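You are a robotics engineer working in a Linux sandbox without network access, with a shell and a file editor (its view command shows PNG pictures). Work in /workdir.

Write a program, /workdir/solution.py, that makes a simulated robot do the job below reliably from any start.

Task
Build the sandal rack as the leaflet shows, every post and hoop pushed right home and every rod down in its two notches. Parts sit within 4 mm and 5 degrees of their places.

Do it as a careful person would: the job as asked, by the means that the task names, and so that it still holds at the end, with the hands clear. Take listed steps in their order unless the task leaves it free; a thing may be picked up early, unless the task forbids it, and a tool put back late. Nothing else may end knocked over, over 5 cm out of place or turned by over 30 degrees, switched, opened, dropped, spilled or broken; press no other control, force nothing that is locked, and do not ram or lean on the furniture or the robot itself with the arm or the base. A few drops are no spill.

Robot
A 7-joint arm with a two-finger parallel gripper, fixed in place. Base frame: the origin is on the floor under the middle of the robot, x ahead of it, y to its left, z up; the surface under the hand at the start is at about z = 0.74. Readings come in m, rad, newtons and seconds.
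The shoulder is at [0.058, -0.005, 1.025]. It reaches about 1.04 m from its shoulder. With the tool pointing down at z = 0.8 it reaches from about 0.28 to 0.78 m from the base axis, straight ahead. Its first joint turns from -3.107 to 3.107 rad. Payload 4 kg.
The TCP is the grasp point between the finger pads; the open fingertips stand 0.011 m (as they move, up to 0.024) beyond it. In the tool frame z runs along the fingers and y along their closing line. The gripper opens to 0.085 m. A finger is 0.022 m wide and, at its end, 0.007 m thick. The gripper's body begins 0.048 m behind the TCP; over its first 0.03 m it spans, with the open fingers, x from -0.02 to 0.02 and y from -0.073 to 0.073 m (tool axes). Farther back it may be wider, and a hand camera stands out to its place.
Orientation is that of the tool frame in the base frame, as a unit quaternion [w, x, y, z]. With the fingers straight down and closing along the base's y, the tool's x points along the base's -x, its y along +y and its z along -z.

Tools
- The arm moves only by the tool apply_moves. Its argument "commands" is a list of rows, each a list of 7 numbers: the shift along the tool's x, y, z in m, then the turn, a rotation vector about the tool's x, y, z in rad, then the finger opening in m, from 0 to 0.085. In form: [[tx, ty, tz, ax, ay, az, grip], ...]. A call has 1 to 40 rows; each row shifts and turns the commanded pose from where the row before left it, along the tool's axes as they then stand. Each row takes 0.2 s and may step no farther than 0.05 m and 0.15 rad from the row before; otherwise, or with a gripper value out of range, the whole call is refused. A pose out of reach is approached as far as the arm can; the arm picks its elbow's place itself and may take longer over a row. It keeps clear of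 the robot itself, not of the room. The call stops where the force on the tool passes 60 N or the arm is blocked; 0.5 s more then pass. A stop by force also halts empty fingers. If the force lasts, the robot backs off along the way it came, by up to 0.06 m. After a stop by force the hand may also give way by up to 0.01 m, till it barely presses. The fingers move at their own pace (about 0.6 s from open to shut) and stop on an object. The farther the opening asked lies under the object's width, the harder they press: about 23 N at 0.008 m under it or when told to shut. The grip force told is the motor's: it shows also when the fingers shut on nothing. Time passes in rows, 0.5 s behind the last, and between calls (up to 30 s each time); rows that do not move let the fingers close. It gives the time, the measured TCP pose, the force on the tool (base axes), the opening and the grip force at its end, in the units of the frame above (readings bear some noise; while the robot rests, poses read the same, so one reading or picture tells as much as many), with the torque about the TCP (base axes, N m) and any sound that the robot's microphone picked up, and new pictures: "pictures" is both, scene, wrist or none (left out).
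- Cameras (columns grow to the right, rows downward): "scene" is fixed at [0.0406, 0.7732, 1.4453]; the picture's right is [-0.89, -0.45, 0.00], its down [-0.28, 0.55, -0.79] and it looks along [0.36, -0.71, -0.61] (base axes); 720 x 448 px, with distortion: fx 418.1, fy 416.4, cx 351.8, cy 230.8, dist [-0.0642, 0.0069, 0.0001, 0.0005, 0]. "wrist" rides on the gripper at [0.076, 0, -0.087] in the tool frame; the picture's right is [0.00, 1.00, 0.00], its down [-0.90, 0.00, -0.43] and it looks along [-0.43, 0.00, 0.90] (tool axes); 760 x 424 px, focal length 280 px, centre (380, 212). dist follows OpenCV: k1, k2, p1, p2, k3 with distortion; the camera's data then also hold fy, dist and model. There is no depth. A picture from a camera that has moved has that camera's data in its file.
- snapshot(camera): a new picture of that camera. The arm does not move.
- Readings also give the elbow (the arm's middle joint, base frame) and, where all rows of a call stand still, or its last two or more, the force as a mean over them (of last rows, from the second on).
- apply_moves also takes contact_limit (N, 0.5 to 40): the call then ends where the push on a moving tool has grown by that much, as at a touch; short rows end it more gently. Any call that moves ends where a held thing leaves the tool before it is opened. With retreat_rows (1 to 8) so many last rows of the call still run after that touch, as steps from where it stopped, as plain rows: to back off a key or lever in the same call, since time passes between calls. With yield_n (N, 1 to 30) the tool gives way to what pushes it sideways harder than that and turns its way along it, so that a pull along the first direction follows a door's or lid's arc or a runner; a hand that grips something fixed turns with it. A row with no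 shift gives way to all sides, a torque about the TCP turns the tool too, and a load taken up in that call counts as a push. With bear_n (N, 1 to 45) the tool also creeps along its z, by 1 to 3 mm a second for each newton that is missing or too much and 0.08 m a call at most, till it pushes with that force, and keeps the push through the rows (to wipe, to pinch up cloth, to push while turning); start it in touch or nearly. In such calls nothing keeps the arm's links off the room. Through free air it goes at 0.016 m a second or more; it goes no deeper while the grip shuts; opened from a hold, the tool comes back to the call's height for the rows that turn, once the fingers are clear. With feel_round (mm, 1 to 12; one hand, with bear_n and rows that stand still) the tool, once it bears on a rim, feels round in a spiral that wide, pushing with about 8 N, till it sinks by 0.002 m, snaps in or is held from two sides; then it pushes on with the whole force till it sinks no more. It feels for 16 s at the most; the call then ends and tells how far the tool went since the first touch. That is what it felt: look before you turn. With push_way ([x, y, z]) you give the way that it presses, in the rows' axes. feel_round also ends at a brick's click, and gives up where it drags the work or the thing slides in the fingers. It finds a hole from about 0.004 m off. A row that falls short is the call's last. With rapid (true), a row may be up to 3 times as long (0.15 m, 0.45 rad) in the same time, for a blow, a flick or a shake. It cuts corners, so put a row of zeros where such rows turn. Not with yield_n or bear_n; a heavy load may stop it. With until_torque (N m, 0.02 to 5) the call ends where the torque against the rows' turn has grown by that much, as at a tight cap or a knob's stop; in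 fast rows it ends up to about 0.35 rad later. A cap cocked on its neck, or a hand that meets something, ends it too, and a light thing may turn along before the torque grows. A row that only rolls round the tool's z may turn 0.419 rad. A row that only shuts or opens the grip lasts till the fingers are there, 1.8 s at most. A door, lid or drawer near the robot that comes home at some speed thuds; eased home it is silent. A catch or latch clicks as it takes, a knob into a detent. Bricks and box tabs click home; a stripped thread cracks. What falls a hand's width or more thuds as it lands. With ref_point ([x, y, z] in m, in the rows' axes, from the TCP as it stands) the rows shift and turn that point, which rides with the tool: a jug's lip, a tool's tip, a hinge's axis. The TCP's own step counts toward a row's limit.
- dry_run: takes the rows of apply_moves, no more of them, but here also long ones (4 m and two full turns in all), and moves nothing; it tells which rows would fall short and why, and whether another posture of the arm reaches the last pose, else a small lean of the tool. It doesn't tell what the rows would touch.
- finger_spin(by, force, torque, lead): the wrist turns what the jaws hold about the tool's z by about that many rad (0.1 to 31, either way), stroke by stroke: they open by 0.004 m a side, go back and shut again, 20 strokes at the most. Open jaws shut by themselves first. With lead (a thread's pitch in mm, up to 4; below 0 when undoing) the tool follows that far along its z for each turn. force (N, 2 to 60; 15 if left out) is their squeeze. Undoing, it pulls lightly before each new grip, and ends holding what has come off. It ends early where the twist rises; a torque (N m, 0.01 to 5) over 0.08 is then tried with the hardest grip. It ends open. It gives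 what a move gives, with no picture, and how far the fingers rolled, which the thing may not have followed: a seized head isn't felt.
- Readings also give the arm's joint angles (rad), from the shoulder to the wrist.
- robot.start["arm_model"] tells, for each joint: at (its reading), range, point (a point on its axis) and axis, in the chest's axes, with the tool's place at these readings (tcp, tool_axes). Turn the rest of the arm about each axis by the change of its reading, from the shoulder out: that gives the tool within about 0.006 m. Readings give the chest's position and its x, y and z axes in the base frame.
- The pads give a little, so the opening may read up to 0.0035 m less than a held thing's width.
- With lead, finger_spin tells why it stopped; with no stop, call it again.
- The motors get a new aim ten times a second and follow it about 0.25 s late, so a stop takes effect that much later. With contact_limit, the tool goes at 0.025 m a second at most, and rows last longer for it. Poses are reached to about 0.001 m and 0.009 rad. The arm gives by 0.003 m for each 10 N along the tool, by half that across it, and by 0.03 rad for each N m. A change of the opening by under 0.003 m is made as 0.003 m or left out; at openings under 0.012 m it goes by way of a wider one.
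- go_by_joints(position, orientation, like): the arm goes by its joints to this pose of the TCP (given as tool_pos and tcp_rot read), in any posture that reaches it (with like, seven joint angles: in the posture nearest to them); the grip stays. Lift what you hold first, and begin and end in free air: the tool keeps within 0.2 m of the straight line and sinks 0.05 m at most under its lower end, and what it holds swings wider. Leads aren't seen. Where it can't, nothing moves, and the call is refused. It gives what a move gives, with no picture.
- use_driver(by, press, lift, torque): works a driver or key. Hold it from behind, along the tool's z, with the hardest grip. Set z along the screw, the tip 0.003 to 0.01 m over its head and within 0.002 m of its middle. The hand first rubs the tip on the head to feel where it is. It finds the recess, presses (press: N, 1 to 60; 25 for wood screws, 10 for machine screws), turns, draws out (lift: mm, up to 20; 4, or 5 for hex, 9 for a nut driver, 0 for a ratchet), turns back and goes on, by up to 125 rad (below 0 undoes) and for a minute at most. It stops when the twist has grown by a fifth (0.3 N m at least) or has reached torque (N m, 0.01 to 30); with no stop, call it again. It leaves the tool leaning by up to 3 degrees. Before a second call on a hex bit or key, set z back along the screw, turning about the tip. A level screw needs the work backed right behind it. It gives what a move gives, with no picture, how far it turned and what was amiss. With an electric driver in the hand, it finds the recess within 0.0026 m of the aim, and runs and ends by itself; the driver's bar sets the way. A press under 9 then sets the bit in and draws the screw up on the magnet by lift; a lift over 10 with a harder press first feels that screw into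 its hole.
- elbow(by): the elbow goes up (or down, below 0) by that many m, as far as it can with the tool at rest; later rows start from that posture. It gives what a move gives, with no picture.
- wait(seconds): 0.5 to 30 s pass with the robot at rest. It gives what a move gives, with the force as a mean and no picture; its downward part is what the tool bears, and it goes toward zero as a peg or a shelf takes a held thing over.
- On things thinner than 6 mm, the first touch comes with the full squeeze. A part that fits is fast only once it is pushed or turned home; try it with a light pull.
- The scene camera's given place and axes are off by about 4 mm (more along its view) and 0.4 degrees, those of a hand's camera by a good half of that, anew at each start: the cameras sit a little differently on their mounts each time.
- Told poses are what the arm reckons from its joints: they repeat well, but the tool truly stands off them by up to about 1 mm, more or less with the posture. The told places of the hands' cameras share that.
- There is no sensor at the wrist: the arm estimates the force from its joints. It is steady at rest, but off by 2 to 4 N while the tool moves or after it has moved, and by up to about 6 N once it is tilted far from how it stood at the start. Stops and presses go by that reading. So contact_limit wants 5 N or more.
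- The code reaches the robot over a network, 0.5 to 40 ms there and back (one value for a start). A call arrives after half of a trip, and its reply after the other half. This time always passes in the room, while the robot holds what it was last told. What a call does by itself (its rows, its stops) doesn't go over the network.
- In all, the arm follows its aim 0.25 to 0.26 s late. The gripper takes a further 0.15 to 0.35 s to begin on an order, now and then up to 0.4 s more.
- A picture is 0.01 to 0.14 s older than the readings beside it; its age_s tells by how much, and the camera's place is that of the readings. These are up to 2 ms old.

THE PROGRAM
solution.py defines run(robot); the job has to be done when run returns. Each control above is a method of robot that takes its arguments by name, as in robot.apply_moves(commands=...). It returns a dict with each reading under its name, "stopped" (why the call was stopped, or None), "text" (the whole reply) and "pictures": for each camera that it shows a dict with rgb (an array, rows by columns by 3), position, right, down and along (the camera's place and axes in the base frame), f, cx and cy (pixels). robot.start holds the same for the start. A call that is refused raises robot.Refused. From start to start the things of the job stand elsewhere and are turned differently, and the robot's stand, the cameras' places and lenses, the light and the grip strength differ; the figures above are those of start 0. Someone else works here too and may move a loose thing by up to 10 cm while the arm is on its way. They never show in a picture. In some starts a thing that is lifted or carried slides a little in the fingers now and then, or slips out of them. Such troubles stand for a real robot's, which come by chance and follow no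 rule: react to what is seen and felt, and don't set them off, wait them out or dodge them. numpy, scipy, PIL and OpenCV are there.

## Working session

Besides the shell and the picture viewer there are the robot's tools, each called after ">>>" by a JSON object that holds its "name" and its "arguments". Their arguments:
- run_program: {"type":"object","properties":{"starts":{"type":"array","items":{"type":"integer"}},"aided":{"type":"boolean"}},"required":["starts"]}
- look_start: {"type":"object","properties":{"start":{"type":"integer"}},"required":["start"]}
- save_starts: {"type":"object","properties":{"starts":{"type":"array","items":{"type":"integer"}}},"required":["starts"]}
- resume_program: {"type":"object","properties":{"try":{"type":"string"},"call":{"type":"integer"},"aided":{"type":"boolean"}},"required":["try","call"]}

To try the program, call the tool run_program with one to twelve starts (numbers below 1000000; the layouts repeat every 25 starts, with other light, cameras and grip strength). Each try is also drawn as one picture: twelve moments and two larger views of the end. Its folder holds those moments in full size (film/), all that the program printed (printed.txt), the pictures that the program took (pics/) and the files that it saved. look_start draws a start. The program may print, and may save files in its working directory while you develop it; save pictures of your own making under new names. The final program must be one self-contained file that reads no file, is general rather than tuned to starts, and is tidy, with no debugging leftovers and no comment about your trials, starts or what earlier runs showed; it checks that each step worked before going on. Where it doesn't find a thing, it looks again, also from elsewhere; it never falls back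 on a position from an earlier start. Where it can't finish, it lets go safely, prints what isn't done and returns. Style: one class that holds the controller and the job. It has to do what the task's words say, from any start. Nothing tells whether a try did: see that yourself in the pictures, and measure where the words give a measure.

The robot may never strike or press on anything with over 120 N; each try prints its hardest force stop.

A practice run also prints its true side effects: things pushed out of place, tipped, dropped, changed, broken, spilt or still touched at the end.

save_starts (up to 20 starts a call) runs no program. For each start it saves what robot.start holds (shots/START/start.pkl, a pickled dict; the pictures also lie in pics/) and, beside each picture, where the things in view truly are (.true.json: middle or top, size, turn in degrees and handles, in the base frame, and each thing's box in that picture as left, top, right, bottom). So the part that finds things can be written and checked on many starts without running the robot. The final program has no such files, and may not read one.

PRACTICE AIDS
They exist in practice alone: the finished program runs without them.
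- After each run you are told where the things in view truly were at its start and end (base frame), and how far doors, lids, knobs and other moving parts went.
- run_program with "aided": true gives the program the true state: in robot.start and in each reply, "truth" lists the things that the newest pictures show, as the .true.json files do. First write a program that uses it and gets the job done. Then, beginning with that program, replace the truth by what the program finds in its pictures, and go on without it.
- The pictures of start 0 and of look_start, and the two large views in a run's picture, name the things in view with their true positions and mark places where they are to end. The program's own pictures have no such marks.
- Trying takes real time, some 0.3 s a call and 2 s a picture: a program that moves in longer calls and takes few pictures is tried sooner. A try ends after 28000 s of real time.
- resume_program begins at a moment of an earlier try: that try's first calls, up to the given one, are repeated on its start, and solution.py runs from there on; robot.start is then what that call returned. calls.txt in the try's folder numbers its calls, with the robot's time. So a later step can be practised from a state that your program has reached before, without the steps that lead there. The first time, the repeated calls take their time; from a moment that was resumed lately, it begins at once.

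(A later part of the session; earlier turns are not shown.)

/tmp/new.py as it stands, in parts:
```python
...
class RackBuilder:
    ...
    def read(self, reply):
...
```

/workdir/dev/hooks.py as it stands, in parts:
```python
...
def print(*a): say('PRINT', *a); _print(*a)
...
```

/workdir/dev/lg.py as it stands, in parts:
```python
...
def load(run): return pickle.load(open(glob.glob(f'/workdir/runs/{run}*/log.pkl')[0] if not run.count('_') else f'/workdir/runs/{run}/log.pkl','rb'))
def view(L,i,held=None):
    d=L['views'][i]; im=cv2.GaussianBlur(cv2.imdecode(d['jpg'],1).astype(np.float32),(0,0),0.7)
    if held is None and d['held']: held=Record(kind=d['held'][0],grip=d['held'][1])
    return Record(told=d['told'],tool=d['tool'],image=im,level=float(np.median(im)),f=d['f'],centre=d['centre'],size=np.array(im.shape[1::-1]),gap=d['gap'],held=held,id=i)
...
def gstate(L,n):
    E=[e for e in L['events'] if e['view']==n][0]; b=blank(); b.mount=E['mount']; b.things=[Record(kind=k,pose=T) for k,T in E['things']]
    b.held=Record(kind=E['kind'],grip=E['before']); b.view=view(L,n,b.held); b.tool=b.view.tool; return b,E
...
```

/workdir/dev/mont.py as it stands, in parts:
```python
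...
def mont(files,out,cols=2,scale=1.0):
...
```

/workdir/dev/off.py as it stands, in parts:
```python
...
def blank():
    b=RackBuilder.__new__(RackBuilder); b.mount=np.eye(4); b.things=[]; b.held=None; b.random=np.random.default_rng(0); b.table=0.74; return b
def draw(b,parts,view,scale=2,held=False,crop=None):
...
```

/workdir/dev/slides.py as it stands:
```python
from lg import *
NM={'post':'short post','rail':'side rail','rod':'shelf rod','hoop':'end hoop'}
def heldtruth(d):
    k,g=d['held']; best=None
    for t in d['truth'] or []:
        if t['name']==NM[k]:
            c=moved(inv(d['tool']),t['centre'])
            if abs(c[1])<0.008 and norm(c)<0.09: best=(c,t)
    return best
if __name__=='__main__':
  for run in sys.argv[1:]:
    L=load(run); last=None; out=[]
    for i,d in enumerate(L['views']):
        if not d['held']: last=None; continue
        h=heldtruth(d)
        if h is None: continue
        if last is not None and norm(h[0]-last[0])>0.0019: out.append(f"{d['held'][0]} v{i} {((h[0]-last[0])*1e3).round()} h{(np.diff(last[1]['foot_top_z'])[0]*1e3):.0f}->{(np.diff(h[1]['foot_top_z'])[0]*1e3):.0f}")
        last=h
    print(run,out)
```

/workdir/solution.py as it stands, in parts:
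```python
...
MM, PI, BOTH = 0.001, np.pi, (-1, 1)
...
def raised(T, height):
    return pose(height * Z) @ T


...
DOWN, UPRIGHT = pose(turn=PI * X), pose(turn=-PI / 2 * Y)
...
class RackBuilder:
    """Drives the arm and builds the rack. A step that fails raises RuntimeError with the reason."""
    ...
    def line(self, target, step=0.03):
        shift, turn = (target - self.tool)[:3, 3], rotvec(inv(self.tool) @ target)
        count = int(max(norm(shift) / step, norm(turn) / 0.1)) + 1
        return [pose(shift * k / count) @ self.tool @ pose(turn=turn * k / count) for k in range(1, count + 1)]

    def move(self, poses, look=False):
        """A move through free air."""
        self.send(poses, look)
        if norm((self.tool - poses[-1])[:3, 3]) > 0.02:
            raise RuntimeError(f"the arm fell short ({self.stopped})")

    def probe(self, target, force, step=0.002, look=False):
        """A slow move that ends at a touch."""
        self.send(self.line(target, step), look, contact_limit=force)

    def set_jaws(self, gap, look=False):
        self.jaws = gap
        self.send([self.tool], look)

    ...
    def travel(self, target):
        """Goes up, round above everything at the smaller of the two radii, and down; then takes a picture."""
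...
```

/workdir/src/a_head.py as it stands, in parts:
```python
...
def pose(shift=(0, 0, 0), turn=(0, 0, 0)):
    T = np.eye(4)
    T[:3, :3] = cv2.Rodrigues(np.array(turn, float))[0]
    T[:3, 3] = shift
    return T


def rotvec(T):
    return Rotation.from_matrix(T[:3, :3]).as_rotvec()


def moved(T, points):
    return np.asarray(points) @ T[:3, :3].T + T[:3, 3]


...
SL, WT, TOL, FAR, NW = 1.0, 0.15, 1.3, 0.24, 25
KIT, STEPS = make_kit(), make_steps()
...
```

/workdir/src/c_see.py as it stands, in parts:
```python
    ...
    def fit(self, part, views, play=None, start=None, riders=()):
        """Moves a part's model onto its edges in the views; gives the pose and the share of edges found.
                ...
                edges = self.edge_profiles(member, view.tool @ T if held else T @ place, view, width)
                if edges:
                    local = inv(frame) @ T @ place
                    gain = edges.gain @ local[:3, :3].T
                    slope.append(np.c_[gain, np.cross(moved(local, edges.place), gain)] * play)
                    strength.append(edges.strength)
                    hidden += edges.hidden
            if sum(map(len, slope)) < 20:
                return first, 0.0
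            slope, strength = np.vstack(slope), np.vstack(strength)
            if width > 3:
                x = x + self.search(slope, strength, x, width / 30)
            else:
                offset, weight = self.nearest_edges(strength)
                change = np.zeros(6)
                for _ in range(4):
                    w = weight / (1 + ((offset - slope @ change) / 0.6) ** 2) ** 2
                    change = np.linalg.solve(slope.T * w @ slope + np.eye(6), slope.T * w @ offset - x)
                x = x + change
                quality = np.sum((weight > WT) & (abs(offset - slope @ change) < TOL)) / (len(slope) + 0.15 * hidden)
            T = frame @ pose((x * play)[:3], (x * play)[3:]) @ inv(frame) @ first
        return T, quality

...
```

View /workdir/pics/a.png

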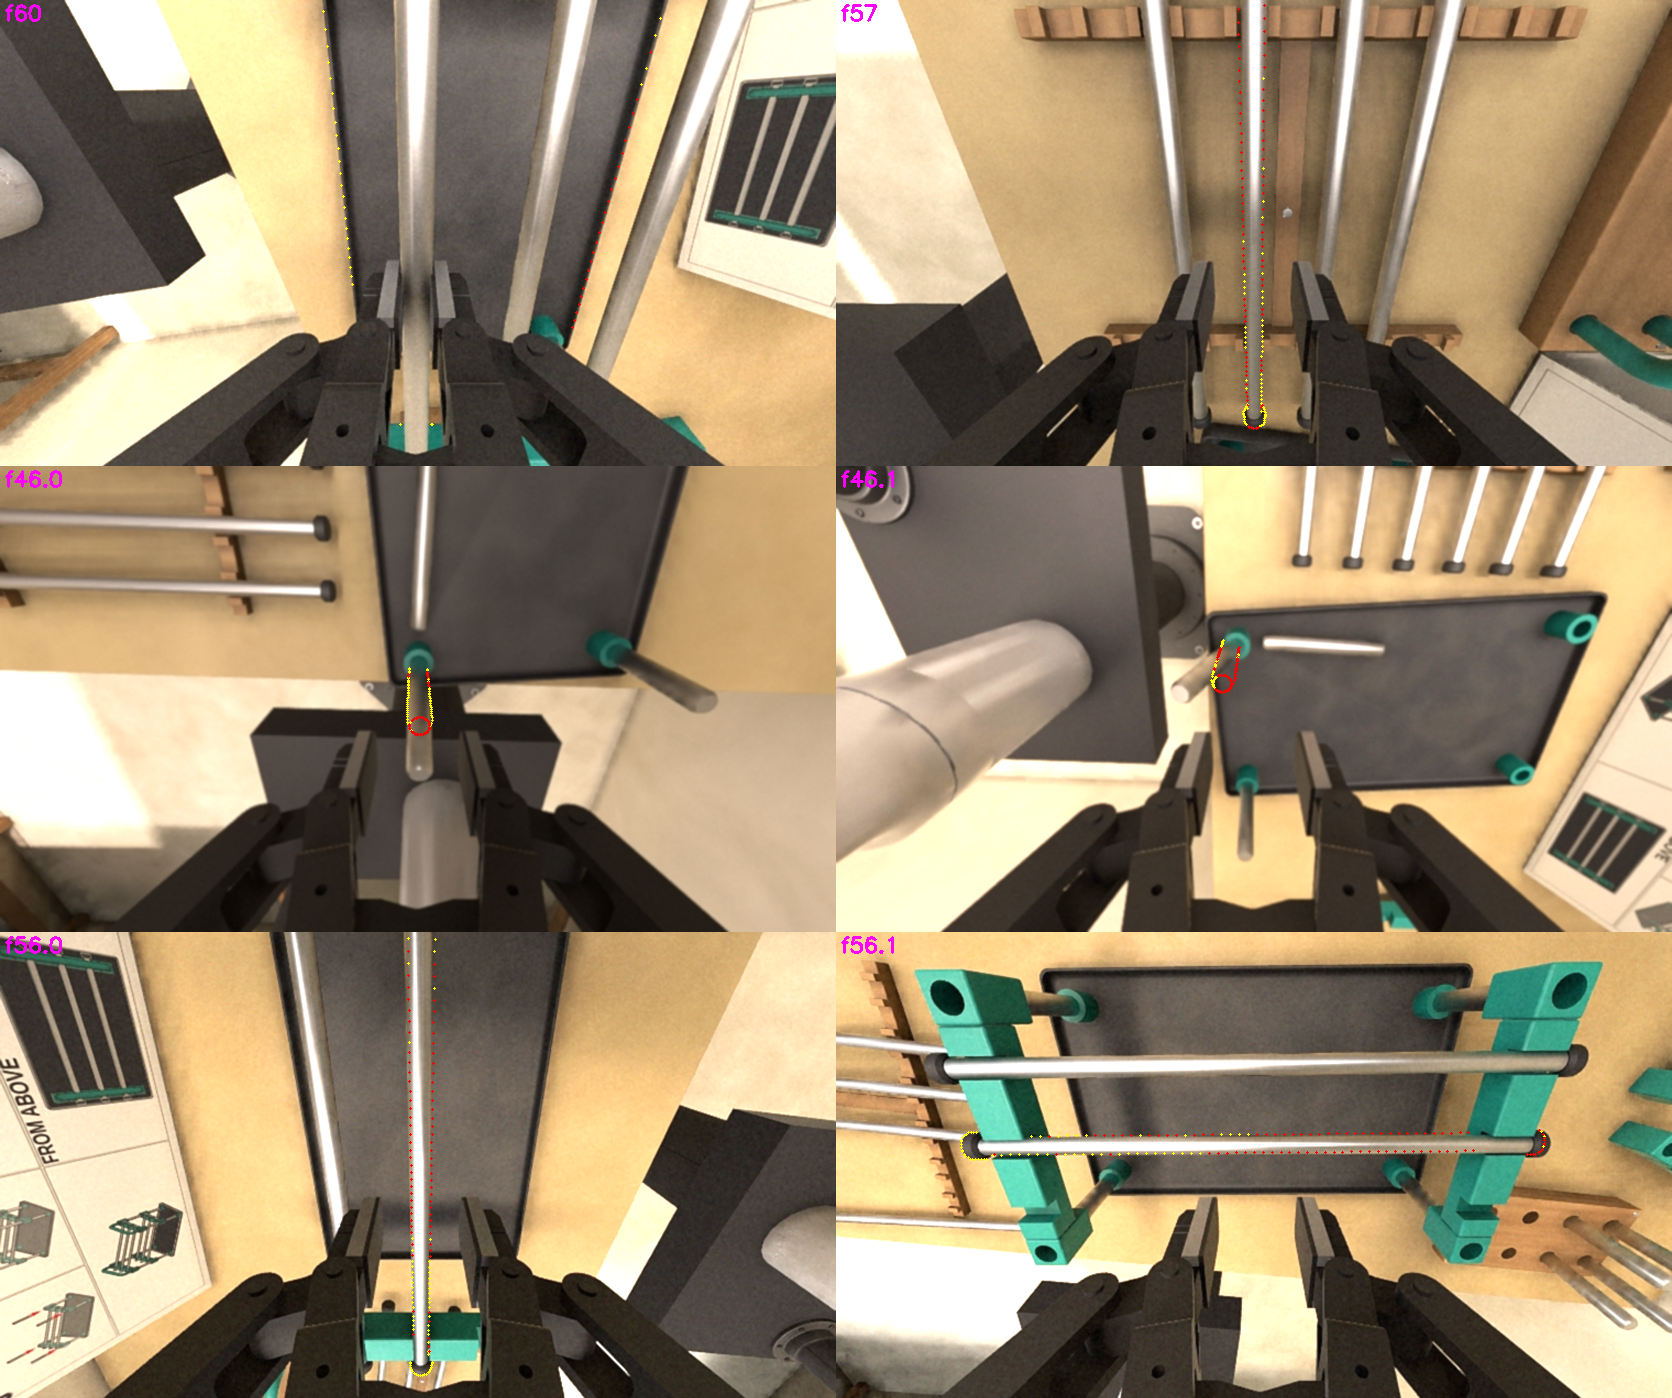

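```bash
cd /workdir; python3 - <<'EOF'
p='src/c_see.py'; s=open(p).read()
s=s.replace("""                quality = np.sum((weight > WT) & (abs(offset - slope @ change) < TOL)) / (len(slope) + 0.15 * hidden)
""","""                hits = np.sum((weight > WT) & (abs(offset - slope @ change) < TOL))
                quality, self.evidence = hits / (len(slope) + 0.15 * hidden), (hits, len(slope) - hits)
""").replace("""                return first, 0.0
""","""                self.evidence = (0, 0)
                return first, 0.0
""")
open(p,'w').write(s)
EOF
cd dev; cat > t15.py <<'EOF'
"""held part: evidence of the snug fit against the best far-off hypothesis"""
from lg import *
from slides import heldtruth
from multiprocessing import Pool
cv2.setNumThreads(1)
def job(run):
    L=load(run); out=[]
    for E in L['events']:
        n=E['view']; b,E=gstate(L,n); part=b.held; h=heldtruth(L['views'][n])
        if h is None: continue
        g=E['after']
        if part.kind=='post' and norm(g[:3,3]-h[0])>0.003: 
            g=[e['before'] for e in L['events'] if e['view']<=n and e['kind']=='post' and norm(e['before'][:3,3]-h[0])<0.003]
            if not g: continue
            g=g[-1]
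        part.grip=g; f=KIT[part.kind].feet
        T,q=b.fit(part,[b.view],(0.0005,0.0005,0.001,0.01,0.005,0.005)); ev=b.evidence; alts=[]
        for slide,swung in product((-0.008,0,0.008,0.016,0.024),(-0.2,0,0.2)):
            start=pose(-slide*b.tool[2,:3]*(1,0,1),swung*Y)@g
            T2,q2=b.fit(part,[b.view],(0.002,0.0005,0.003,0.02,0.06,0.005),start)
            alts.append((b.evidence,norm(moved(T2,f)-moved(T,f),axis=1).max()*1e3))
        out.append((part.kind,run,n,ev,norm(moved(g,f)-moved(T,f),axis=1).max()*1e3,alts))
    return out
if __name__=='__main__':
    R=sum(Pool(2).map(job,['010_start3','011_start0','011_start10','011_start23','011_start3']),[]); pickle.dump(R,open('/tmp/t15.pkl','wb'))
    for kind in('post','rail','rod','hoop'):
        rows=[]
        for k,run,n,ev,d,alts in R:
            if k!=kind: continue
            sc=lambda e:e[0]-e[1]
            far=[a for a in alts if a[1]>3]; a=max(far,key=lambda a:sc(a[0])) if far else ((0,0),0)
            rows.append((sc(a[0])-sc(ev),run[-7:],n,tuple(map(int,ev)),tuple(map(int,a[0])),round(float(a[1])),round(float(d),1)))
        print(kind,len(rows),'margin pct',np.percentile([r[0] for r in rows],(10,50,90)),'snug drift',np.percentile([r[-1] for r in rows],(50,90,100)))
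        for r in sorted(rows,key=lambda r:-r[0])[:6]: print('   ',*r)
EOF
export OMP_NUM_THREADS=1 OPENBLAS_NUM_THREADS=1; time python3 t15.py
```

```text
post 100 margin pct [-57.1 -41.  -10.2] snug drift [0.3  0.61 1.3 ]
    97 start23 60 (78, 82) (142, 49) 7 0.7
    80 start23 42 (80, 82) (135, 57) 4 1.3
    36 start23 62 (82, 78) (91, 51) 16 1.0
    29 start23 61 (93, 66) (106, 50) 10 0.7
    27 start23 79 (135, 43) (149, 30) 3 1.2
    17 start23 70 (125, 60) (126, 44) 11 1.1
rail 46 margin pct [-256.5  -80.   -47.5] snug drift [0.2  0.45 1.  ]
    -14 start23 97 (216, 83) (211, 92) 5 0.4
    -21 start23 98 (221, 69) (209, 78) 3 0.2
    -42 _start0 53 (249, 71) (235, 99) 4 0.1
    -44 _start0 63 (264, 30) (246, 56) 5 0.2
    -44 start23 99 (237, 51) (214, 72) 4 0.2
    -51 _start0 54 (252, 65) (237, 101) 4 0.7
rod 33 margin pct [-6.8  2.  10.8] snug drift [0.8 1.6 1.9]
    18 _start3 179 (79, 9) (91, 3) 10 0.3
    16 start10 83 (104, 16) (126, 22) 20 0.4
    12 start10 81 (109, 10) (118, 7) 5 0.7
    11 start10 91 (106, 13) (114, 10) 4 0.2
    10 _start0 103 (107, 13) (134, 30) 31 0.5
    9 start10 154 (100, 18) (107, 16) 3 0.8Traceback (most recent call last):
  File "/workdir/dev/t15.py", line 33, in <module>
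    print(kind,len(rows),'margin pct',np.percentile([r[0] for r in rows],(10,50,90)),'snug drift',np.percentile([r[-1] for r in rows],(50,90,100)))
                                      ~~~~~~~~~~~~~^^^^^^^^^^^^^^^^^^^^^^^^^^^^^^^^^
    return _quantile_unchecked(
        a, q, axis, out, overwrite_input, method, keepdims, weights)
    return _ureduce(a,
                    func=_quantile_ureduce_func,
    ...<5 lines>...
                    overwrite_input=overwrite_input,
                    method=method)
    r = func(a, **kwargs)
    result = _quantile(arr,
                       quantiles=q,
    ...<2 lines>...
                       out=out,
                       weights=wgt)
    slices_having_nans = np.isnan(arr[-1, ...])
                                  ~~~^^^^^^^^^
IndexError: index -1 is out of bounds for axis 0 with size 0

real	1m10.479s
user	1m52.062s
sys	0m0.230s
```

```bash
cd /workdir/dev; cat > t16.py <<'EOF'
from lg import *
from slides import heldtruth
L=load('011_start23'); ims=[]
for n0,ns in((42,(42,43,44)),(60,(60,61,62))):
    b,E=gstate(L,n0); g=E['before']
    for n in ns:
        b,E=gstate(L,n); part=b.held; part.grip=g; best=None
        for slide,swung in product((-0.008,0,0.008,0.016,0.024),(-0.2,0,0.2)):
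            start=pose(-slide*b.tool[2,:3]*(1,0,1),swung*Y)@g
            T2,q2=b.fit(part,[b.view],(0.002,0.0005,0.003,0.02,0.06,0.005),start); e=b.evidence
            if best is None or e[0]-e[1]>best[0]: best=(e[0]-e[1],e,T2)
        T=best[2]; h=heldtruth(L['views'][n])
        print(n,best[1],(T-g)[:3,3]*1e3,rotvec(T@inv(g))*1e3,'c',T[:3,3]*1e3,'true',h and h[0]*1e3,h and h[1]['tilt'],b.view.gap)
        ims.append(draw(b,[(part,T)],b.view,2.5,held=True,crop=(420,560))); g=T
mont(ims,'/workdir/pics/a.png',3)
EOF
python3 t16.py; grep -n -A14 'SLOT 2 post' ../runs/011_start23/trace.txt | head -16 | cut -c1-160
```

```text
42 (np.int64(129), np.int64(59)) [ 2.41 -0.92 -2.09] [-0.76 26.18 -0.12] c [ 2.04 -0.92 44.43] true [ 0.61  0.49 45.72] 1 0.0161
43 (np.int64(142), np.int64(39)) [-0.46 -0.41  1.52] [ 0.2  34.98  0.06] c [ 1.58 -1.34 45.95] true [-19.64  -2.51  74.52] 17 0.0161
44 (np.int64(131), np.int64(35)) [-0.64 -0.08  0.74] [-2.94 10.44  0.13] c [ 0.94 -1.42 46.69] true [-28.17   0.8   54.11] 15 0.0161
60 (np.int64(142), np.int64(48)) [ 3.54 -0.92 -6.85] [-0.56  7.08 -0.15] c [ 1.97 -0.92 39.38] true [-0.76 -0.57 44.94] 1 0.0161
61 (np.int64(100), np.int64(63)) [-2.79  0.5   0.02] [  -2.66 -105.97    0.36] c [-0.82 -0.42 39.41] true [-0.5  -0.13 45.79] 0 0.0161
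62 (np.int64(129), np.int64(67)) [ 8.62 -2.02 11.64] [ 32.29 138.44  -0.04] c [ 7.8  -2.44 51.05] true [-1.11  0.05 45.11] 2 0.0161
137:SLOT 2 post call 89 view 66 t 303.4
138-    plan [ 387.7 -544.2  806. ] g 0 cost 0.1 tilt 0 [-0.   1.2 -0.2]
139-    fit 73 post [66] [-0.1, 0.1, -0.7, 1.3, 0.3, -0.0] 0.93
140-    fit 74 post [56, 66, 66] [-0.0, 0.1, -0.4, 2.9, 2.0, -0.0] 0.86
141-    probe 91 8 left [-0.4  0.1 -0.4] z 851.4 F [0.2, -0.4, 0.3]  gap 0.0363
142-    probe 93 30 left [-0.1 -0.5 -0.3] z 891.7 F [0.5, -0.7, -1.0]  gap 0.0161
143-    grip v 69 [-2.0, -0.8, 12.3, 5.0, -21.8, 0.2] feet [[-3.3, -1.1, 12.2]] 0.83
144-    fit 75 base [69] [-0.2, 0.2, 0.0, 0.0, 0.0, 2.6] 0.88
145-    grip v 70 [0.3, -0.2, 0.0, -2.4, 1.8, -0.0] feet [[0.4, -0.0, 0.0]] 0.81
146-    fit 76 base [69, 70] [0.4, -0.2, 0.0, 0.0, 0.0, 0.4] 0.88
147-    settle 3 [[-0.1, -0.1, -0.2]]
148-    probe 99 5 left [0.5 0.  0.5] z 882.2 F [0.0, 0.1, 0.6]  gap 0.0161
149-    grip v 71 [0.2, -0.3, -0.0, -5.2, 1.3, -0.2] feet [[0.3, 0.0, -0.0]] 0.9
150-    probe 100 12 left [ 0.2 -0.2 19.4] z 876.3 F [-1.8, -1.1, 0.5] stop gap 0.0161
151-    fit 77 base [73, 75] [-0.2, 0.3, 0.0, 0.0, 0.0, -0.3] 0.86
```

View /workdir/pics/a.png

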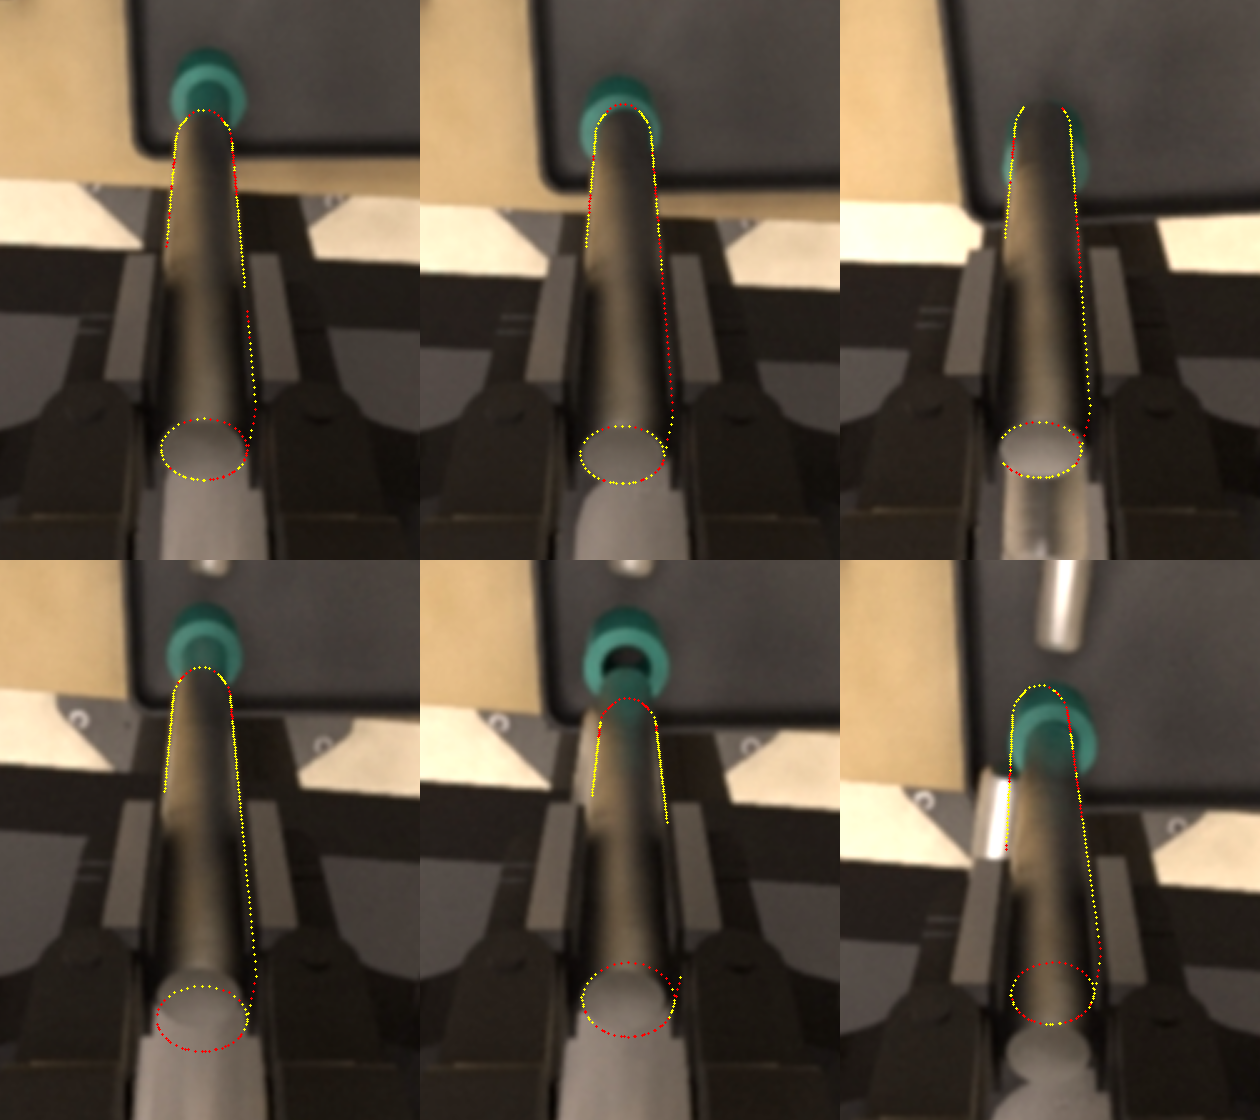

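```bash
cd /workdir/runs; for r in 004 005 006 007; do echo "== $r"; sed -n '/^def run/,$p' ${r}_start0/solution.py | grep -n -i 'bear\|pull\|contact_limit' | cut -c1-220 | head -12; done; echo; cut -c1-190 005_start0/printed.txt | tail -32
```

```text
== 004
== 005
== 006
14:        b.go(T+[0,0,0.845],step=0.002,contact_limit=8,tag='touch'); b.truth('post',T,f'touch{k}')
17:                b.dz(0,still=5,bear_n=f,tag=f'bear{f}'); b.truth('post',T)
19:            b.dz(0,still=3,bear_n=20,feel_round=5,tag='feel'); b.truth('post',T)
22:        b.go(S[k]+[0,0,0.87],step=0.002,contact_limit=8,tag='top'); 
24:            b.dz(0,still=5,bear_n=f,tag=f'bear{f}'); b.truth('post',T)
== 007
16:        b.go(T+off+[0,0,0.872],step=0.002,contact_limit=5,tag='',pictures='wrist'); t1=b.p+b.R[:,2]*0.106

rz [0.5621, -0.1499, 1.0] [0.003, 1.0, -0.004, 0.001] [-0.374, 0.553, -0.148, 1.264, 0.084, 1.33, 0.22] [ 0.6381 -0.1499  1.0872] [-0.0066 -1.      0.0051] [-0.4285 -0.0019 -0.9035]
rz [0.5621, -0.1499, 1.0] [0.003, 1.0, -0.004, 0.001] [-0.374, 0.553, -0.148, 1.264, 0.084, 1.33, 0.22] [ 0.6381 -0.15    1.0872] [-0.0065 -1.      0.0051] [-0.4285 -0.0019 -0.9035]
rz [0.5621, -0.1499, 1.0] [0.003, 1.0, -0.004, 0.001] [-0.374, 0.553, -0.148, 1.264, 0.084, 1.33, 0.22] [ 0.6381 -0.15    1.0872] [-0.0065 -1.      0.0051] [-0.4285 -0.0019 -0.9035]
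rz [0.5621, -0.1499, 1.0] [0.003, 1.0, -0.004, 0.001] [-0.374, 0.553, -0.148, 1.264, 0.084, 1.33, 0.22] [ 0.6381 -0.15    1.0872] [-0.0065 -1.      0.0051] [-0.4285 -0.0019 -0.9035]
go [ 0.52 -0.15  0.98] err [-0.3  0.1  1.2] [0.001  0.0017 0.0045] None F [1.6, 0.8, 0.9] t 21.9 q [-0.255, 0.463, 0.098, 1.468, -0.047, 1.211, -0.693]
go [ 0.52 -0.15  0.98] err [-0.2  0.3 -0.4] [-0.0069 -0.004  -0.    ] None F [0.8, -0.5, 0.2] t 24.2 q [-0.099, 0.478, 0.346, 1.47, -0.169, 1.229, -1.628]
go [ 0.52 -0.15  0.9 ] err [-0.2  0.  -0.4] [-0.006 -0.002 -0.   ] None F [1.4, -0.1, 0.6] t 28.3 q [-0.428, 0.564, -0.175, 1.597, 0.119, 0.99, 0.215]
go [ 0.52 -0.15  0.98] err [-0.4 -1.   0.5] [-0.002   0.0035 -0.0045] None F [0.2, 0.3, -0.5] t 30.7 q [-0.606, 0.508, -0.45, 1.456, 0.223, 1.227, 1.182]
go [ 0.52 -0.15  0.98] err [-0.1  0.6 -1.1] [ 0.0016 -0.0011  0.0009] None F [1.1, 0.8, -0.7] t 32.8 q [-0.724, 0.562, -0.675, 1.447, 0.358, 1.262, 1.934]
go [ 0.45 -0.2   0.95] err [-0.1  0.1  0.6] [0.004 0.002 0.004] None F [0.9, 0.4, 0.4] t 36.5 q [-0.614, 0.41, -0.19, 1.672, 0.082, 1.066, 0.396]
go [0.58 0.02 0.83] err [-1.   0.8 -1.3] [-0.    -0.002  0.002] None F [0.6, -0.7, -0.1] t 38.6 q [-0.075, 0.737, -0.187, 1.539, 0.161, 0.883, -0.168]
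go [0.58 0.02 0.83] err [ 0.3 -0.6  1.1] [ 0.0042 -0.0014 -0.0057] None F [0.7, 0.7, -1.0] t 42.0 q [0.182, 0.724, 0.246, 1.552, -0.211, 0.888, -1.428]
go [0.58 0.02 0.83] err [ 0.4 -0.8 -0.2] [-0.004  0.002 -0.   ] None F [-0.5, 0.9, -1.2] t 45.3 q [-0.073, 0.737, -0.183, 1.536, 0.164, 0.883, -0.168]
go [0.58 0.02 0.83] err [ 0.3  0.9 -0.4] [-0.     -0.0028 -0.    ] None F [1.1, 0.0, 0.0] t 48.6 q [-0.309, 0.82, -0.609, 1.524, 0.534, 0.969, 1.112]
go [ 0.45 -0.2   0.92] err [ 0.  -0.7 -0.2] [ 0.008 -0.002  0.004] None F [1.8, 1.6, -0.8] t 51.9 q [-0.665, 0.459, -0.262, 1.717, 0.131, 0.986, 0.353]
go [ 0.31  -0.255  0.83 ] err [ 0.  -0.8  0. ] [ 0.002   0.0001 -0.0002] None F [1.4, 1.0, -0.8] t 53.6 q [-0.972, 0.473, -0.225, 2.098, 0.182, 0.59, 0.689]
go [ 0.37  -0.255  0.82 ] err [0.4 0.1 0.5] [-0.011   0.0004  0.0006] None F [-1.6, -0.3, -0.3] t 54.9 q [-0.565, 0.761, -0.096, 1.634, 0.328, 1.147, 0.361]
go [ 0.33  -0.255  0.85 ] err [ 0.  -0.4  0.2] [ 0.0012  0.0071 -0.0037] None F [1.0, 0.9, 0.6] t 58.3 q [-1.243, 0.538, -0.665, 2.018, 0.475, 0.749, 1.934]
go [ 0.36 -0.3   0.96] err [ 0.3  0.7 -0.5] [-0.006  0.     0.006] None F [0.8, 0.5, -1.8] t 61.6 q [-1.019, 0.38, -0.323, 1.703, 0.138, 1.079, 0.648]
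go [ 0.36 -0.52  0.96] err [ 1.3 -0.1 -0.8] [ 0.002 -0.002 -0.   ] None F [1.7, 0.5, -0.5] t 64.0 q [-1.147, 0.785, -0.232, 0.979, 0.166, 1.396, 0.951]
go [ 0.387 -0.445  0.9  ] err [-1.3 -0.7 -0.5] [ 0.002 -0.    -0.   ] None F [1.9, 0.8, 0.9] t 65.9 q [-1.07, 0.714, -0.232, 1.321, 0.168, 1.126, 0.819]
go [ 0.387 -0.445  0.9  ] err [ 0.2  0.3 -0.1] [ 0.0014  0.0014 -0.    ] None F [0.1, 0.3, 0.0] t 69.3 q [-0.853, 0.695, 0.157, 1.337, -0.115, 1.119, -0.546]
go [ 0.36 -0.5   0.96] err [0.8 0.2 1. ] [ 0.0028 -0.     -0.0028] None F [0.2, 0.6, 0.0] t 71.1 q [-0.951, 0.717, 0.171, 1.086, -0.117, 1.346, -0.463]
go [ 0.45 -0.42  1.1 ] err [ 1.   0.6 -1.2] [-0.0041 -0.0048 -0.004 ] None F [0.3, -0.6, 0.0] t 73.2 q [-0.815, 0.684, 0.014, 0.703, -0.003, 1.759, 0.042]
go [ 0.45 -0.42  1.1 ] err [-0.1 -0.8  0.1] [0.0011 0.0026 0.0058] None F [1.5, 0.7, -0.3] t 77.3 q [-0.726, 0.677, 0.274, 0.719, -0.171, 1.758, -1.454]
go [0.45 0.   1.1 ] err [-1.9  0.9  0.7] [0.001  0.0039 0.0003] None F [1.2, 0.1, -0.4] t 81.0 q [-0.166, 0.185, -0.208, 1.48, 0.04, 1.477, -0.565]
go [0.45 0.3  1.1 ] err [-0.7  0.   0.4] [ 0.     0.002 -0.   ] None F [1.1, 0.4, -0.1] t 83.2 q [0.4, 0.473, -0.461, 1.115, 0.206, 1.595, -0.81]
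go [0.63 0.3  0.88] err [0.  0.4 0.1] [ 0.006 -0.004 -0.   ] None F [-0.1, -0.8, 0.4] t 85.4 q [0.342, 0.977, -0.38, 0.88, 0.316, 1.332, -0.639]
go [0.635 0.3   0.9  ] err [-0.5  0.4 -0.8] [-0.0071 -0.0042 -0.0028] None F [0.4, -1.1, -1.2] t 88.7 q [0.265, 1.023, -0.67, 0.822, 0.571, 1.433, 0.833]
go [0.6  0.28 0.86] err [ 0.2 -0.4  1.6] [ 0.001   0.0035 -0.0003] None F [2.4, 0.2, -0.2] t 91.2 q [0.279, 0.899, -0.7, 1.349, 0.979, 1.143, 1.393]
go [0.41 0.29 0.95] err [-0.7  0.  -0.9] [-0.0057  0.      0.0057] None F [0.6, 1.4, -1.2] t 93.8 q [0.206, 0.546, -0.754, 1.613, 0.405, 1.141, 0.508]
go [0.41 0.29 0.85] err [-0.8  0.7 -0.9] [ 0.004 -0.01  -0.002] None F [2.0, -0.5, 1.4] t 97.1 q [0.494, 0.602, -0.286, 1.752, 0.208, 0.822, -0.873]
```

```bash
cd /workdir/runs; grep -i 'bear\|top\|post' 006_start0/printed.txt | sed 's/ q \[.*//' | cut -c1-170 | head -24; echo ==; sed -n '/^def run/,$p' 006_start0/solution.py | sed -n '20,34p' | cut -c1-200; echo ==; grep -n -i 'pull' 00[678]_start0/printed.txt | sed 's/ q \[.*//' | cut -c1-170 | head
```

```text
--- post 0 0
   TRUE short post [0.418, -0.002, 0.837] -90.0 0 [0.777, 0.897]
touch [418.1  -1.2 878. ] err [ 1.7  0.5 33. ] [-4. -4. -4.] F [0.3, 0.7, 0.6] T [-0.07, 0.12, 0.22] g 0.0161 18.8 t 23.3 stopped in row 6: the force on the tool changed 
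   TRUE short post [0.419, -0.002, 0.831] -90.0 0 [0.771, 0.891]
bear15 [419.8  -1.3 877.3] err [ 1.7 -0.1 -0.7] [-0. -8.  0.] F [-1.2, 0.6, 14.3] T [-0.23, -0.09, 0.26] g 0.0161 19.8 t 25.0  ['mean force: [-1.06, 0.75, 13.16]']
   TRUE short post [0.42, -0.002, 0.831] -90.0 1 [0.771, 0.891]
bear25 [418.9  -2.1 858.2] err [ -0.9  -0.8 -19.1] [-2.  4. -2.] F [0.2, 0.1, 14.1] T [-0.18, 0.35, 0.16] g 0.0156 19.6 t 26.7  ['mean force: [0.38, 0.53, 12.12]']
   TRUE short post [0.418, -0.003, 0.831] -79.0 1 [0.771, 0.891]
bear40 [419.5  -1.7 842.1] err [  0.6   0.4 -16.1] [-2. -4.  0.] F [-4.6, 0.1, 39.9] T [-0.11, 0.39, 0.3] g 0.0156 18.8 t 28.5  ['mean force: [-2.48, 0.11, 26.04]']
   TRUE short post [0.417, -0.002, 0.831] -79.0 2 [0.77, 0.891]
   TRUE short post [0.416, -0.002, 0.831] -79.0 2 [0.77, 0.891]
top [415.   -2.3 853. ] err [ -1.4  -0.6 -17. ] [ 0. 12.  4.] F [0.7, 0.6, -0.5] T [-0.15, 0.15, 0.37] g 0.0 18.8 t 37.6  
bear20 [415.   -2.  816.8] err [ -1.4  -0.3 -53.2] [ 2. 12.  4.] F [1.2, 0.0, -0.2] T [-0.14, 0.29, 0.16] g 0.0 18.5 t 39.3  ['mean force: [0.88, 0.08, -0.74]']
bear45 [414.6  -1.7 794.7] err [ -0.4   0.3 -22.1] [-2. -8.  0.] F [-6.5, -0.4, 32.7] T [0.01, 0.06, 0.22] g 0.0 13.0 t 41.0  ['mean force: [-1.46, -0.39, 11.74]']
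--- post 1 0.001
   TRUE short post [0.554, 0.013, 0.76] 16.0 83 [0.743, 0.777]
   TRUE short post [0.554, 0.013, 0.76] 16.0 83 [0.743, 0.777]
   TRUE short post [0.556, 0.014, 0.76] 16.0 83 [0.743, 0.777]
   TRUE short post [0.556, 0.014, 0.76] 16.0 83 [0.743, 0.777]
   TRUE short post [0.556, 0.014, 0.76] 16.0 83 [0.743, 0.777]
top [584.   17.1 865.1] err [-1.2 -1.8 -4.9] [ 0.  8. -2.] F [2.2, -0.8, 1.2] T [-0.01, 0.29, 0.3] g 0.0 18.5 t 91.0  
bear20 [583.3  17.3 835.8] err [ -1.9  -1.6 -34.2] [ 0.  8. -2.] F [2.0, -0.3, 1.9] T [0.07, 0.16, 0.3] g 0.0 18.4 t 92.7  ['mean force: [2.32, -0.35, 1.57]']
   TRUE short post [0.556, 0.014, 0.76] 16.0 83 [0.743, 0.777]
bear45 [583.2  17.7 799.2] err [ -0.1   0.4 -36.6] [0. 0. 0.] F [0.3, 1.2, 0.9] T [-0.29, 0.08, 0.18] g 0.0 18.2 t 94.4  ['mean force: [1.19, 0.58, 1.46]']
==
        b.jaw(0.036); b.truth('post',T)
        b.go(S[k]+[0,0,0.91],R); b.truth('post',T,f'up{k}'); b.jaw(0)
        b.go(S[k]+[0,0,0.87],step=0.002,contact_limit=8,tag='top'); 
        for f in (20,45):
            b.dz(0,still=5,bear_n=f,tag=f'bear{f}'); b.truth('post',T)
        b.go(S[k]+[0,0,0.96],R); b.truth('post',T)
==
```

```bash
cd /workdir/runs; grep -i 'bear\|top\|post' 006_start0/printed.txt | sed 's/ q \[.*//; s/ T \[[^]]*\]//' | cut -c1-130 | sed -n '25,70p' | grep -v '0.76\]'; echo ==; sed -n '/^def run/,$p' 007_start0/solution.py | sed -n '17,30p' | cut -c1-220; echo ==;  sed -n '/^def run/,$p' 008_start0/solution.py | grep -n 'bear\|contact_limit' | cut -c1-220
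```

```text
--- post 2 0.002
   TRUE short post [0.458, -0.32, 0.838] -90.0 0 [0.778, 0.898]
touch [ 457.7 -319.8  878.3] err [ 0.5 -0.5 33.3] [ 0.  0. -2.] F [0.9, 0.4, 0.2] g 0.0161 20.1 t 111.3 stopped in row 7: the forc
   TRUE short post [0.458, -0.32, 0.831] -90.0 0 [0.771, 0.891]
   TRUE short post [0.453, -0.319, 0.805] -89.0 2 [0.745, 0.865]
   TRUE short post [0.454, -0.319, 0.805] -88.0 0 [0.745, 0.865]
   TRUE short post [0.454, -0.32, 0.805] -88.0 0 [0.745, 0.865]
top [ 455.9 -316.7  888.9] err [ 0.7  2.6 18.9] [10.  4. 10.] F [1.2, 0.5, 1.6] g 0.0 18.3 t 137.1 stopped in row 12: the force on
bear20 [ 456.8 -317.9  888.6] err [ 0.9 -1.2 -0.3] [-8. -8. -0.] F [-0.5, 1.5, 21.2] g 0.0 12.5 t 138.8  ['mean force: [0.39, 0.67
   TRUE short post [0.455, -0.32, 0.805] -88.0 1 [0.745, 0.865]
bear45 [ 458.  -318.4  888.6] err [ 1.2 -0.5  0. ] [-10.  -4.  -0.] F [-5.0, 3.6, 45.9] g 0.0 12.9 t 140.6  ['mean force: [-4.19, 
   TRUE short post [0.455, -0.321, 0.805] -89.0 1 [0.745, 0.865]
   TRUE short post [0.454, -0.32, 0.805] -89.0 0 [0.745, 0.865]
--- post 3 0.003
   TRUE short post [0.629, -0.297, 0.842] -91.0 1 [0.782, 0.902]
touch [ 624.4 -297.1  844. ] err [-2.6  1.6 -1. ] [22. 10. -4.] F [0.0, 0.6, 1.1] g 0.0161 19.5 t 158.6 stopped in row 10: the for
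   TRUE short post [0.629, -0.297, 0.831] -91.0 1 [0.771, 0.891]
feel [ 618.7 -296.8  817. ] err [ -5.7   0.3 -27. ] [-6.  0.  0.] F [0.3, 1.4, 1.2] g 0.0161 19.9 t 171.3 stopped in row 4: it san
   TRUE short post [0.623, -0.297, 0.805] -90.0 1 [0.745, 0.865]
   TRUE short post [0.623, -0.297, 0.805] -90.0 1 [0.745, 0.865]
   TRUE short post [0.623, -0.296, 0.805] -90.0 0 [0.745, 0.865]
top [ 625.3 -299.2  888.7] err [ 1.3 -0.5 18.7] [ 0.  2. -2.] F [0.1, 0.9, 1.2] g 0.0 18.5 t 178.5 stopped in row 15: the force on
bear20 [ 626.4 -300.3  889. ] err [ 1.1 -1.1  0.3] [ -8. -10.   0.] F [-2.8, 1.8, 20.1] g 0.0 18.5 t 180.2  ['mean force: [-1.94, 
   TRUE short post [0.624, -0.297, 0.805] -90.0 1 [0.745, 0.865]
bear45 [ 628.3 -301.8  889. ] err [ 1.9 -1.5  0. ] [ -4. -10.   0.] F [-7.7, 4.0, 44.4] g 0.0 19.0 t 181.9  ['mean force: [-6.66, 
   TRUE short post [0.625, -0.297, 0.805] -90.0 2 [0.745, 0.865]
   TRUE short post [0.623, -0.297, 0.805] -91.0 0 [0.745, 0.865]
==
        print('TRY',np.round(off[:2]*1000,2),np.round((t0-T)*1000,2),np.round((t1-T)*1000,2),b.o['wrist_force'],bool(b.o['stopped']))
        b.cp[:2]=(T+off)[:2]; b.cR=R
        b.go(T+off+[0,0,0.884],tag='')
    b.truth('post',T,'over2')
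==
```

```bash
cd /workdir; cat > dev/x_pull.py <<'EOF'

def run(robot):
    s=RackBuilder(robot); np.set_printoptions(suppress=True,precision=4)
    last={}
    rd=s.read
    def read(r): last['r']=r; rd(r)
    s.read=read
    def truth(tag,near):
        r=last['r']; print(tag,r['tool_pos'],r['wrist_force'],[l for l in r['text'].split('\n') if 'sound' in l or 'click' in l],[(t['name'][-4:],t['foot_top_z']) for t in r['truth'] if t['name']=='rack base' or norm(np.array(t['centre'])-near)<0.09 and 'rod' not in t['name']])
    s.set_jaws(0.036,look=True); T=last['r']['truth']
    hoops=[t for t in T if t['name']=='end hoop' and t['centre'][2]>1]
    t=hoops[0] if hoops else [t for t in T if t['name']=='short post' and abs(t['centre'][2]-0.805)<0.0006][0]
    c=np.array(t['centre']); top=np.r_[c[:2],t['foot_top_z'][1]]; yaw=np.radians(t['yaw']+90) if hoops else 0
    yaw=(yaw+PI/2)%PI-PI/2
    R=pose(top,yaw*Z)@DOWN
    s.skyline=lambda: top[2]
    def pull(tag):
        s.jaws=0.036; s.travel(raised(R,0.05)); s.probe(raised(R,-0.005),8,0.005); s.set_jaws(0)
        s.probe(raised(s.tool,0.008),15,0.001,look=True); truth(tag,c)
        s.probe(raised(s.tool,-0.014),12,0.002,look=True); truth('back',c); s.set_jaws(0.036); s.move(s.line(raised(s.tool,0.06)))
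    pull('pull before')
    for d in ((-0.055,0.055) if hoops else (0,)):
        s.jaws=0; s.travel(raised(R,0.035)@pose(d*X)); s.probe(raised(s.tool,-0.02),10)
        s.read(robot.apply_moves(commands=[[0]*7]*8,bear_n=45,pictures='wrist')); truth('pressed',c)
        s.read(robot.apply_moves(commands=[[0,0,-0.02,0,0,0,0]]*4,pictures='wrist')); truth('off',c)
        s.read(robot.go_by_joints(position=(s.tool[:3,3]+0.02*Z).tolist(),orientation=last['r']['tcp_rot'],like=last['r']['joint angles']))
    pull('pull after')
EOF
cat src/[a-y]*.py dev/x_pull.py > solution.py; tail -3 runs/011_start3/calls.txt | cut -c1-100; grep SLOT runs/011_start3/trace.txt | tail -2
```

```text
298 857.9 s apply_moves
299 860.4 s apply_moves
300 863.4 s apply_moves
SLOT 18 hoop call 263 view 183 t 753.3
SLOT 19 hoop call 279 view 192 t 796.3
```

>>> {"name": "resume_program", "arguments": {"try": "011_start3", "call": 29, "aided": true}}

```text
start 3: the program ran to its end; ended at 152 s after 20 calls; force stops 0; side effects: none; picture: runs/012_start3/film.png
truly, at the start (base frame, m): rack base middle [0.537, -0.11, 0.755], turned -83.0 degrees; short post middle [0.383, -0.395, 0.806], turned -90.0 degrees; short post middle [0.383, -0.445, 0.806], turned -90.0 degrees; short post middle [0.383, -0.495, 0.806], turned -90.0 degrees; short post middle [0.383, -0.545, 0.806], turned -90.0 degrees; side rail middle [0.617, -0.362, 0.762], turned -84.0 degrees; side rail middle [0.635, -0.43, 0.762], turned -86.0 degrees; shelf rod middle [0.327, 0.322, 0.749], turned -87.0 degrees; shelf rod middle [0.39, 0.306, 0.758], turned -90.0 degrees; shelf rod middle [0.458, 0.34, 0.758], turned -90.0 degrees; short post middle [0.437, -0.395, 0.806], turned -90.0 degrees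; short post middle [0.437, -0.445, 0.806], turned -90.0 degrees; short post middle [0.437, -0.495, 0.806], turned -90.0 degrees; short post middle [0.437, -0.545, 0.806], turned -90.0 degrees; side rail middle [0.677, -0.536, 0.762], turned 75.0 degrees; side rail middle [0.512, -0.607, 0.762], turned 161.0 degrees
truly, at the end (base frame, m): rack base middle [0.537, -0.11, 0.755], turned -83.0 degrees; short post middle [0.64, -0.259, 0.805], turned -61.0 degrees; short post middle [0.383, -0.445, 0.806], turned -90.0 degrees; short post middle [0.383, -0.495, 0.806], turned -90.0 degrees; short post middle [0.383, -0.545, 0.806], turned -90.0 degrees; side rail middle [0.617, -0.362, 0.762], turned -84.0 degrees; side rail middle [0.635, -0.43, 0.762], turned -86.0 degrees; shelf rod middle [0.327, 0.322, 0.749], turned -87.0 degrees; shelf rod middle [0.39, 0.306, 0.758], turned -90.0 degrees; shelf rod middle [0.458, 0.34, 0.758], turned -90.0 degrees; short post middle [0.437, -0.395, 0.806], turned -90.0 degrees; short post middle [0.437, -0.445, 0.806], turned -90.0 degrees; short post middle [0.437, -0.495, 0.806], turned -90.0 degrees; short post middle [0.437, -0.545, 0.806], turned -90.0 degrees; side rail middle [0.677, -0.536, 0.762], turned 75.0 degrees; side rail middle [0.512, -0.607, 0.762], turned 161.0 degrees
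pull before [0.6398, -0.2581, 0.8685] [0.4, -0.9, -1.3] [] [('base', [0.74, 0.771]), ('post', [0.753, 0.874])]
back [0.6404, -0.258, 0.8603] [-1.5, 0.3, 9.6] [] [('base', [0.74, 0.771]), ('post', [0.745, 0.865])]
pressed [0.6438, -0.2602, 0.8889] [-7.2, 2.2, 44.8] [] [('base', [0.74, 0.771]), ('post', [0.745, 0.865])]
off [0.6396, -0.2585, 0.9338] [0.6, -0.8, -0.3] [] [('base', [0.74, 0.771]), ('post', [0.745, 0.865])]
pull after [0.6396, -0.2585, 0.8689] [0.5, -0.8, -0.5] [] [('base', [0.74, 0.771]), ('post', [0.753, 0.873])]
back [0.6402, -0.2585, 0.8608] [-2.1, 0.4, 8.2] [] [('base', [0.74, 0.771]), ('post', [0.745, 0.865])]
```

```bash
cd /workdir; cd dev; cat > t17.py <<'EOF'
from lg import *
for run in ['010_start3','011_start0','011_start10','011_start23','011_start3']:
    L=load(run); rows=[]; m=L['fits'][-1]['mount']
    for n,d in enumerate(L['views']):
        if d['held'] and d['held'][0]=='post' and not L['views'][n-1]['held']:
            b=blank(); b.mount=m; b.held=p=Record(kind='post',grip=d['held'][1]); g=p.grip
            V=[view(L,k,p) for k in (n-1,n,n+1,n+2)]; r=[]
            for vs in ([V[0]],[V[1]],V[2:]):
                T,q=b.fit(p,vs,(0.0007,0.0015,0.0007,0.01,0.005,0.0)); P=[(.06,0,0),(-.06,0,0)]
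                r+=[*((moved(T,P)-moved(g,P))*1e3).ravel()[[0,1,2,3,4]],q]
            rows.append(r)
    R=np.array(rows); print(run,len(R),m[:3,3]*1e3,rotvec(m)*1e3); print('  mean',R.mean(0).round(1)); print('  std ',R.std(0).round(1)); print('  q',R[:,5::6].T.round(1).tolist())
EOF
python3 t17.py
```

```text
010_start3 4 [-1.5   0.42  2.07] [ 4.29 -0.63  0.73]
  mean [-0.6 -0.2  0.2 -0.6 -0.1  0.7 -0.3 -0.2  0.   0.1 -0.1  0.8 -0.4 -0.2  0.   0.7 -0.1  0.8]
  std  [0.1 0.2 0.2 0.2 0.4 0.  0.2 0.1 0.2 0.5 0.3 0.1 0.3 0.1 0.5 0.4 0.3 0. ]
  q [[0.8, 0.7, 0.7, 0.7], [0.8, 0.9, 0.7, 0.9], [0.9, 0.9, 0.8, 0.9]]
011_start0 8 [ 1.95 -2.44  3.1 ] [ 0.38 -2.54  3.34]
  mean [-0.4 -0.2  0.3 -0.4 -0.1  0.7 -0.3 -0.2  0.3  0.1  0.   0.8 -0.4 -0.2  0.4  0.2 -0.1  0.8]
  std  [0.1 0.2 0.2 0.2 0.5 0.1 0.1 0.2 0.2 0.2 0.5 0.  0.3 0.1 0.3 0.3 0.3 0. ]
  q [[0.6, 0.6, 0.6, 0.8, 0.7, 0.6, 0.7, 0.7], [0.8, 0.8, 0.8, 0.8, 0.8, 0.9, 0.9, 0.9], [0.9, 0.9, 0.9, 0.8, 0.9, 0.8, 0.8, 0.8]]
011_start10 8 [0.36 1.02 2.16] [-0.24  0.25 -2.58]
  mean [-0.7  0.2  0.2 -0.6 -0.3  0.7 -0.5  0.1 -0.  -0.1 -0.2  0.9 -0.6  0.2  0.1  0.2 -0.1  0.8]
  std  [0.2 0.2 0.2 0.2 0.3 0.1 0.2 0.1 0.2 0.3 0.3 0.  0.2 0.1 0.2 0.3 0.2 0.1]
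  q [[0.8, 0.7, 0.7, 0.7, 0.7, 0.8, 0.7, 0.8], [0.8, 0.8, 0.9, 0.9, 0.9, 0.9, 0.8, 0.8], [0.8, 0.9, 0.9, 0.9, 0.9, 0.9, 0.7, 0.8]]
011_start23 6 [-0.95 -1.22 -4.07] [-1.59  0.25  1.97]
  mean [-0.4 -1.6  0.2 -0.5 -0.5  0.7 -0.5 -1.6  0.3 -0.6 -0.6  0.8 -0.1 -1.5 -0.2  0.4 -0.9  0.7]
  std  [0.3 0.1 0.2 0.3 0.3 0.1 0.3 0.1 0.3 0.3 0.2 0.  0.5 0.3 0.5 0.9 0.6 0.1]
  q [[0.7, 0.7, 0.8, 0.7, 0.7, 0.8], [0.9, 0.8, 0.8, 0.9, 0.8, 0.8], [0.8, 0.7, 0.6, 0.6, 0.7, 0.8]]
011_start3 8 [-1.46  0.31  2.03] [ 3.89 -0.66  0.83]
  mean [-0.5 -0.3  0.4 -0.5 -0.   0.7 -0.1 -0.3  0.5  0.3 -0.1  0.9 -0.5 -0.3  0.3  0.4 -0.1  0.9]
  std  [0.2 0.2 0.2 0.2 0.4 0.  0.7 0.2 0.8 0.4 0.3 0.  0.4 0.1 0.3 0.5 0.2 0. ]
  q [[0.7, 0.8, 0.7, 0.7, 0.7, 0.7, 0.7, 0.7], [0.8, 0.8, 0.9, 0.9, 0.9, 0.9, 0.9, 0.9], [0.7, 0.9, 0.9, 0.9, 0.9, 0.9, 0.9, 0.9]]
```

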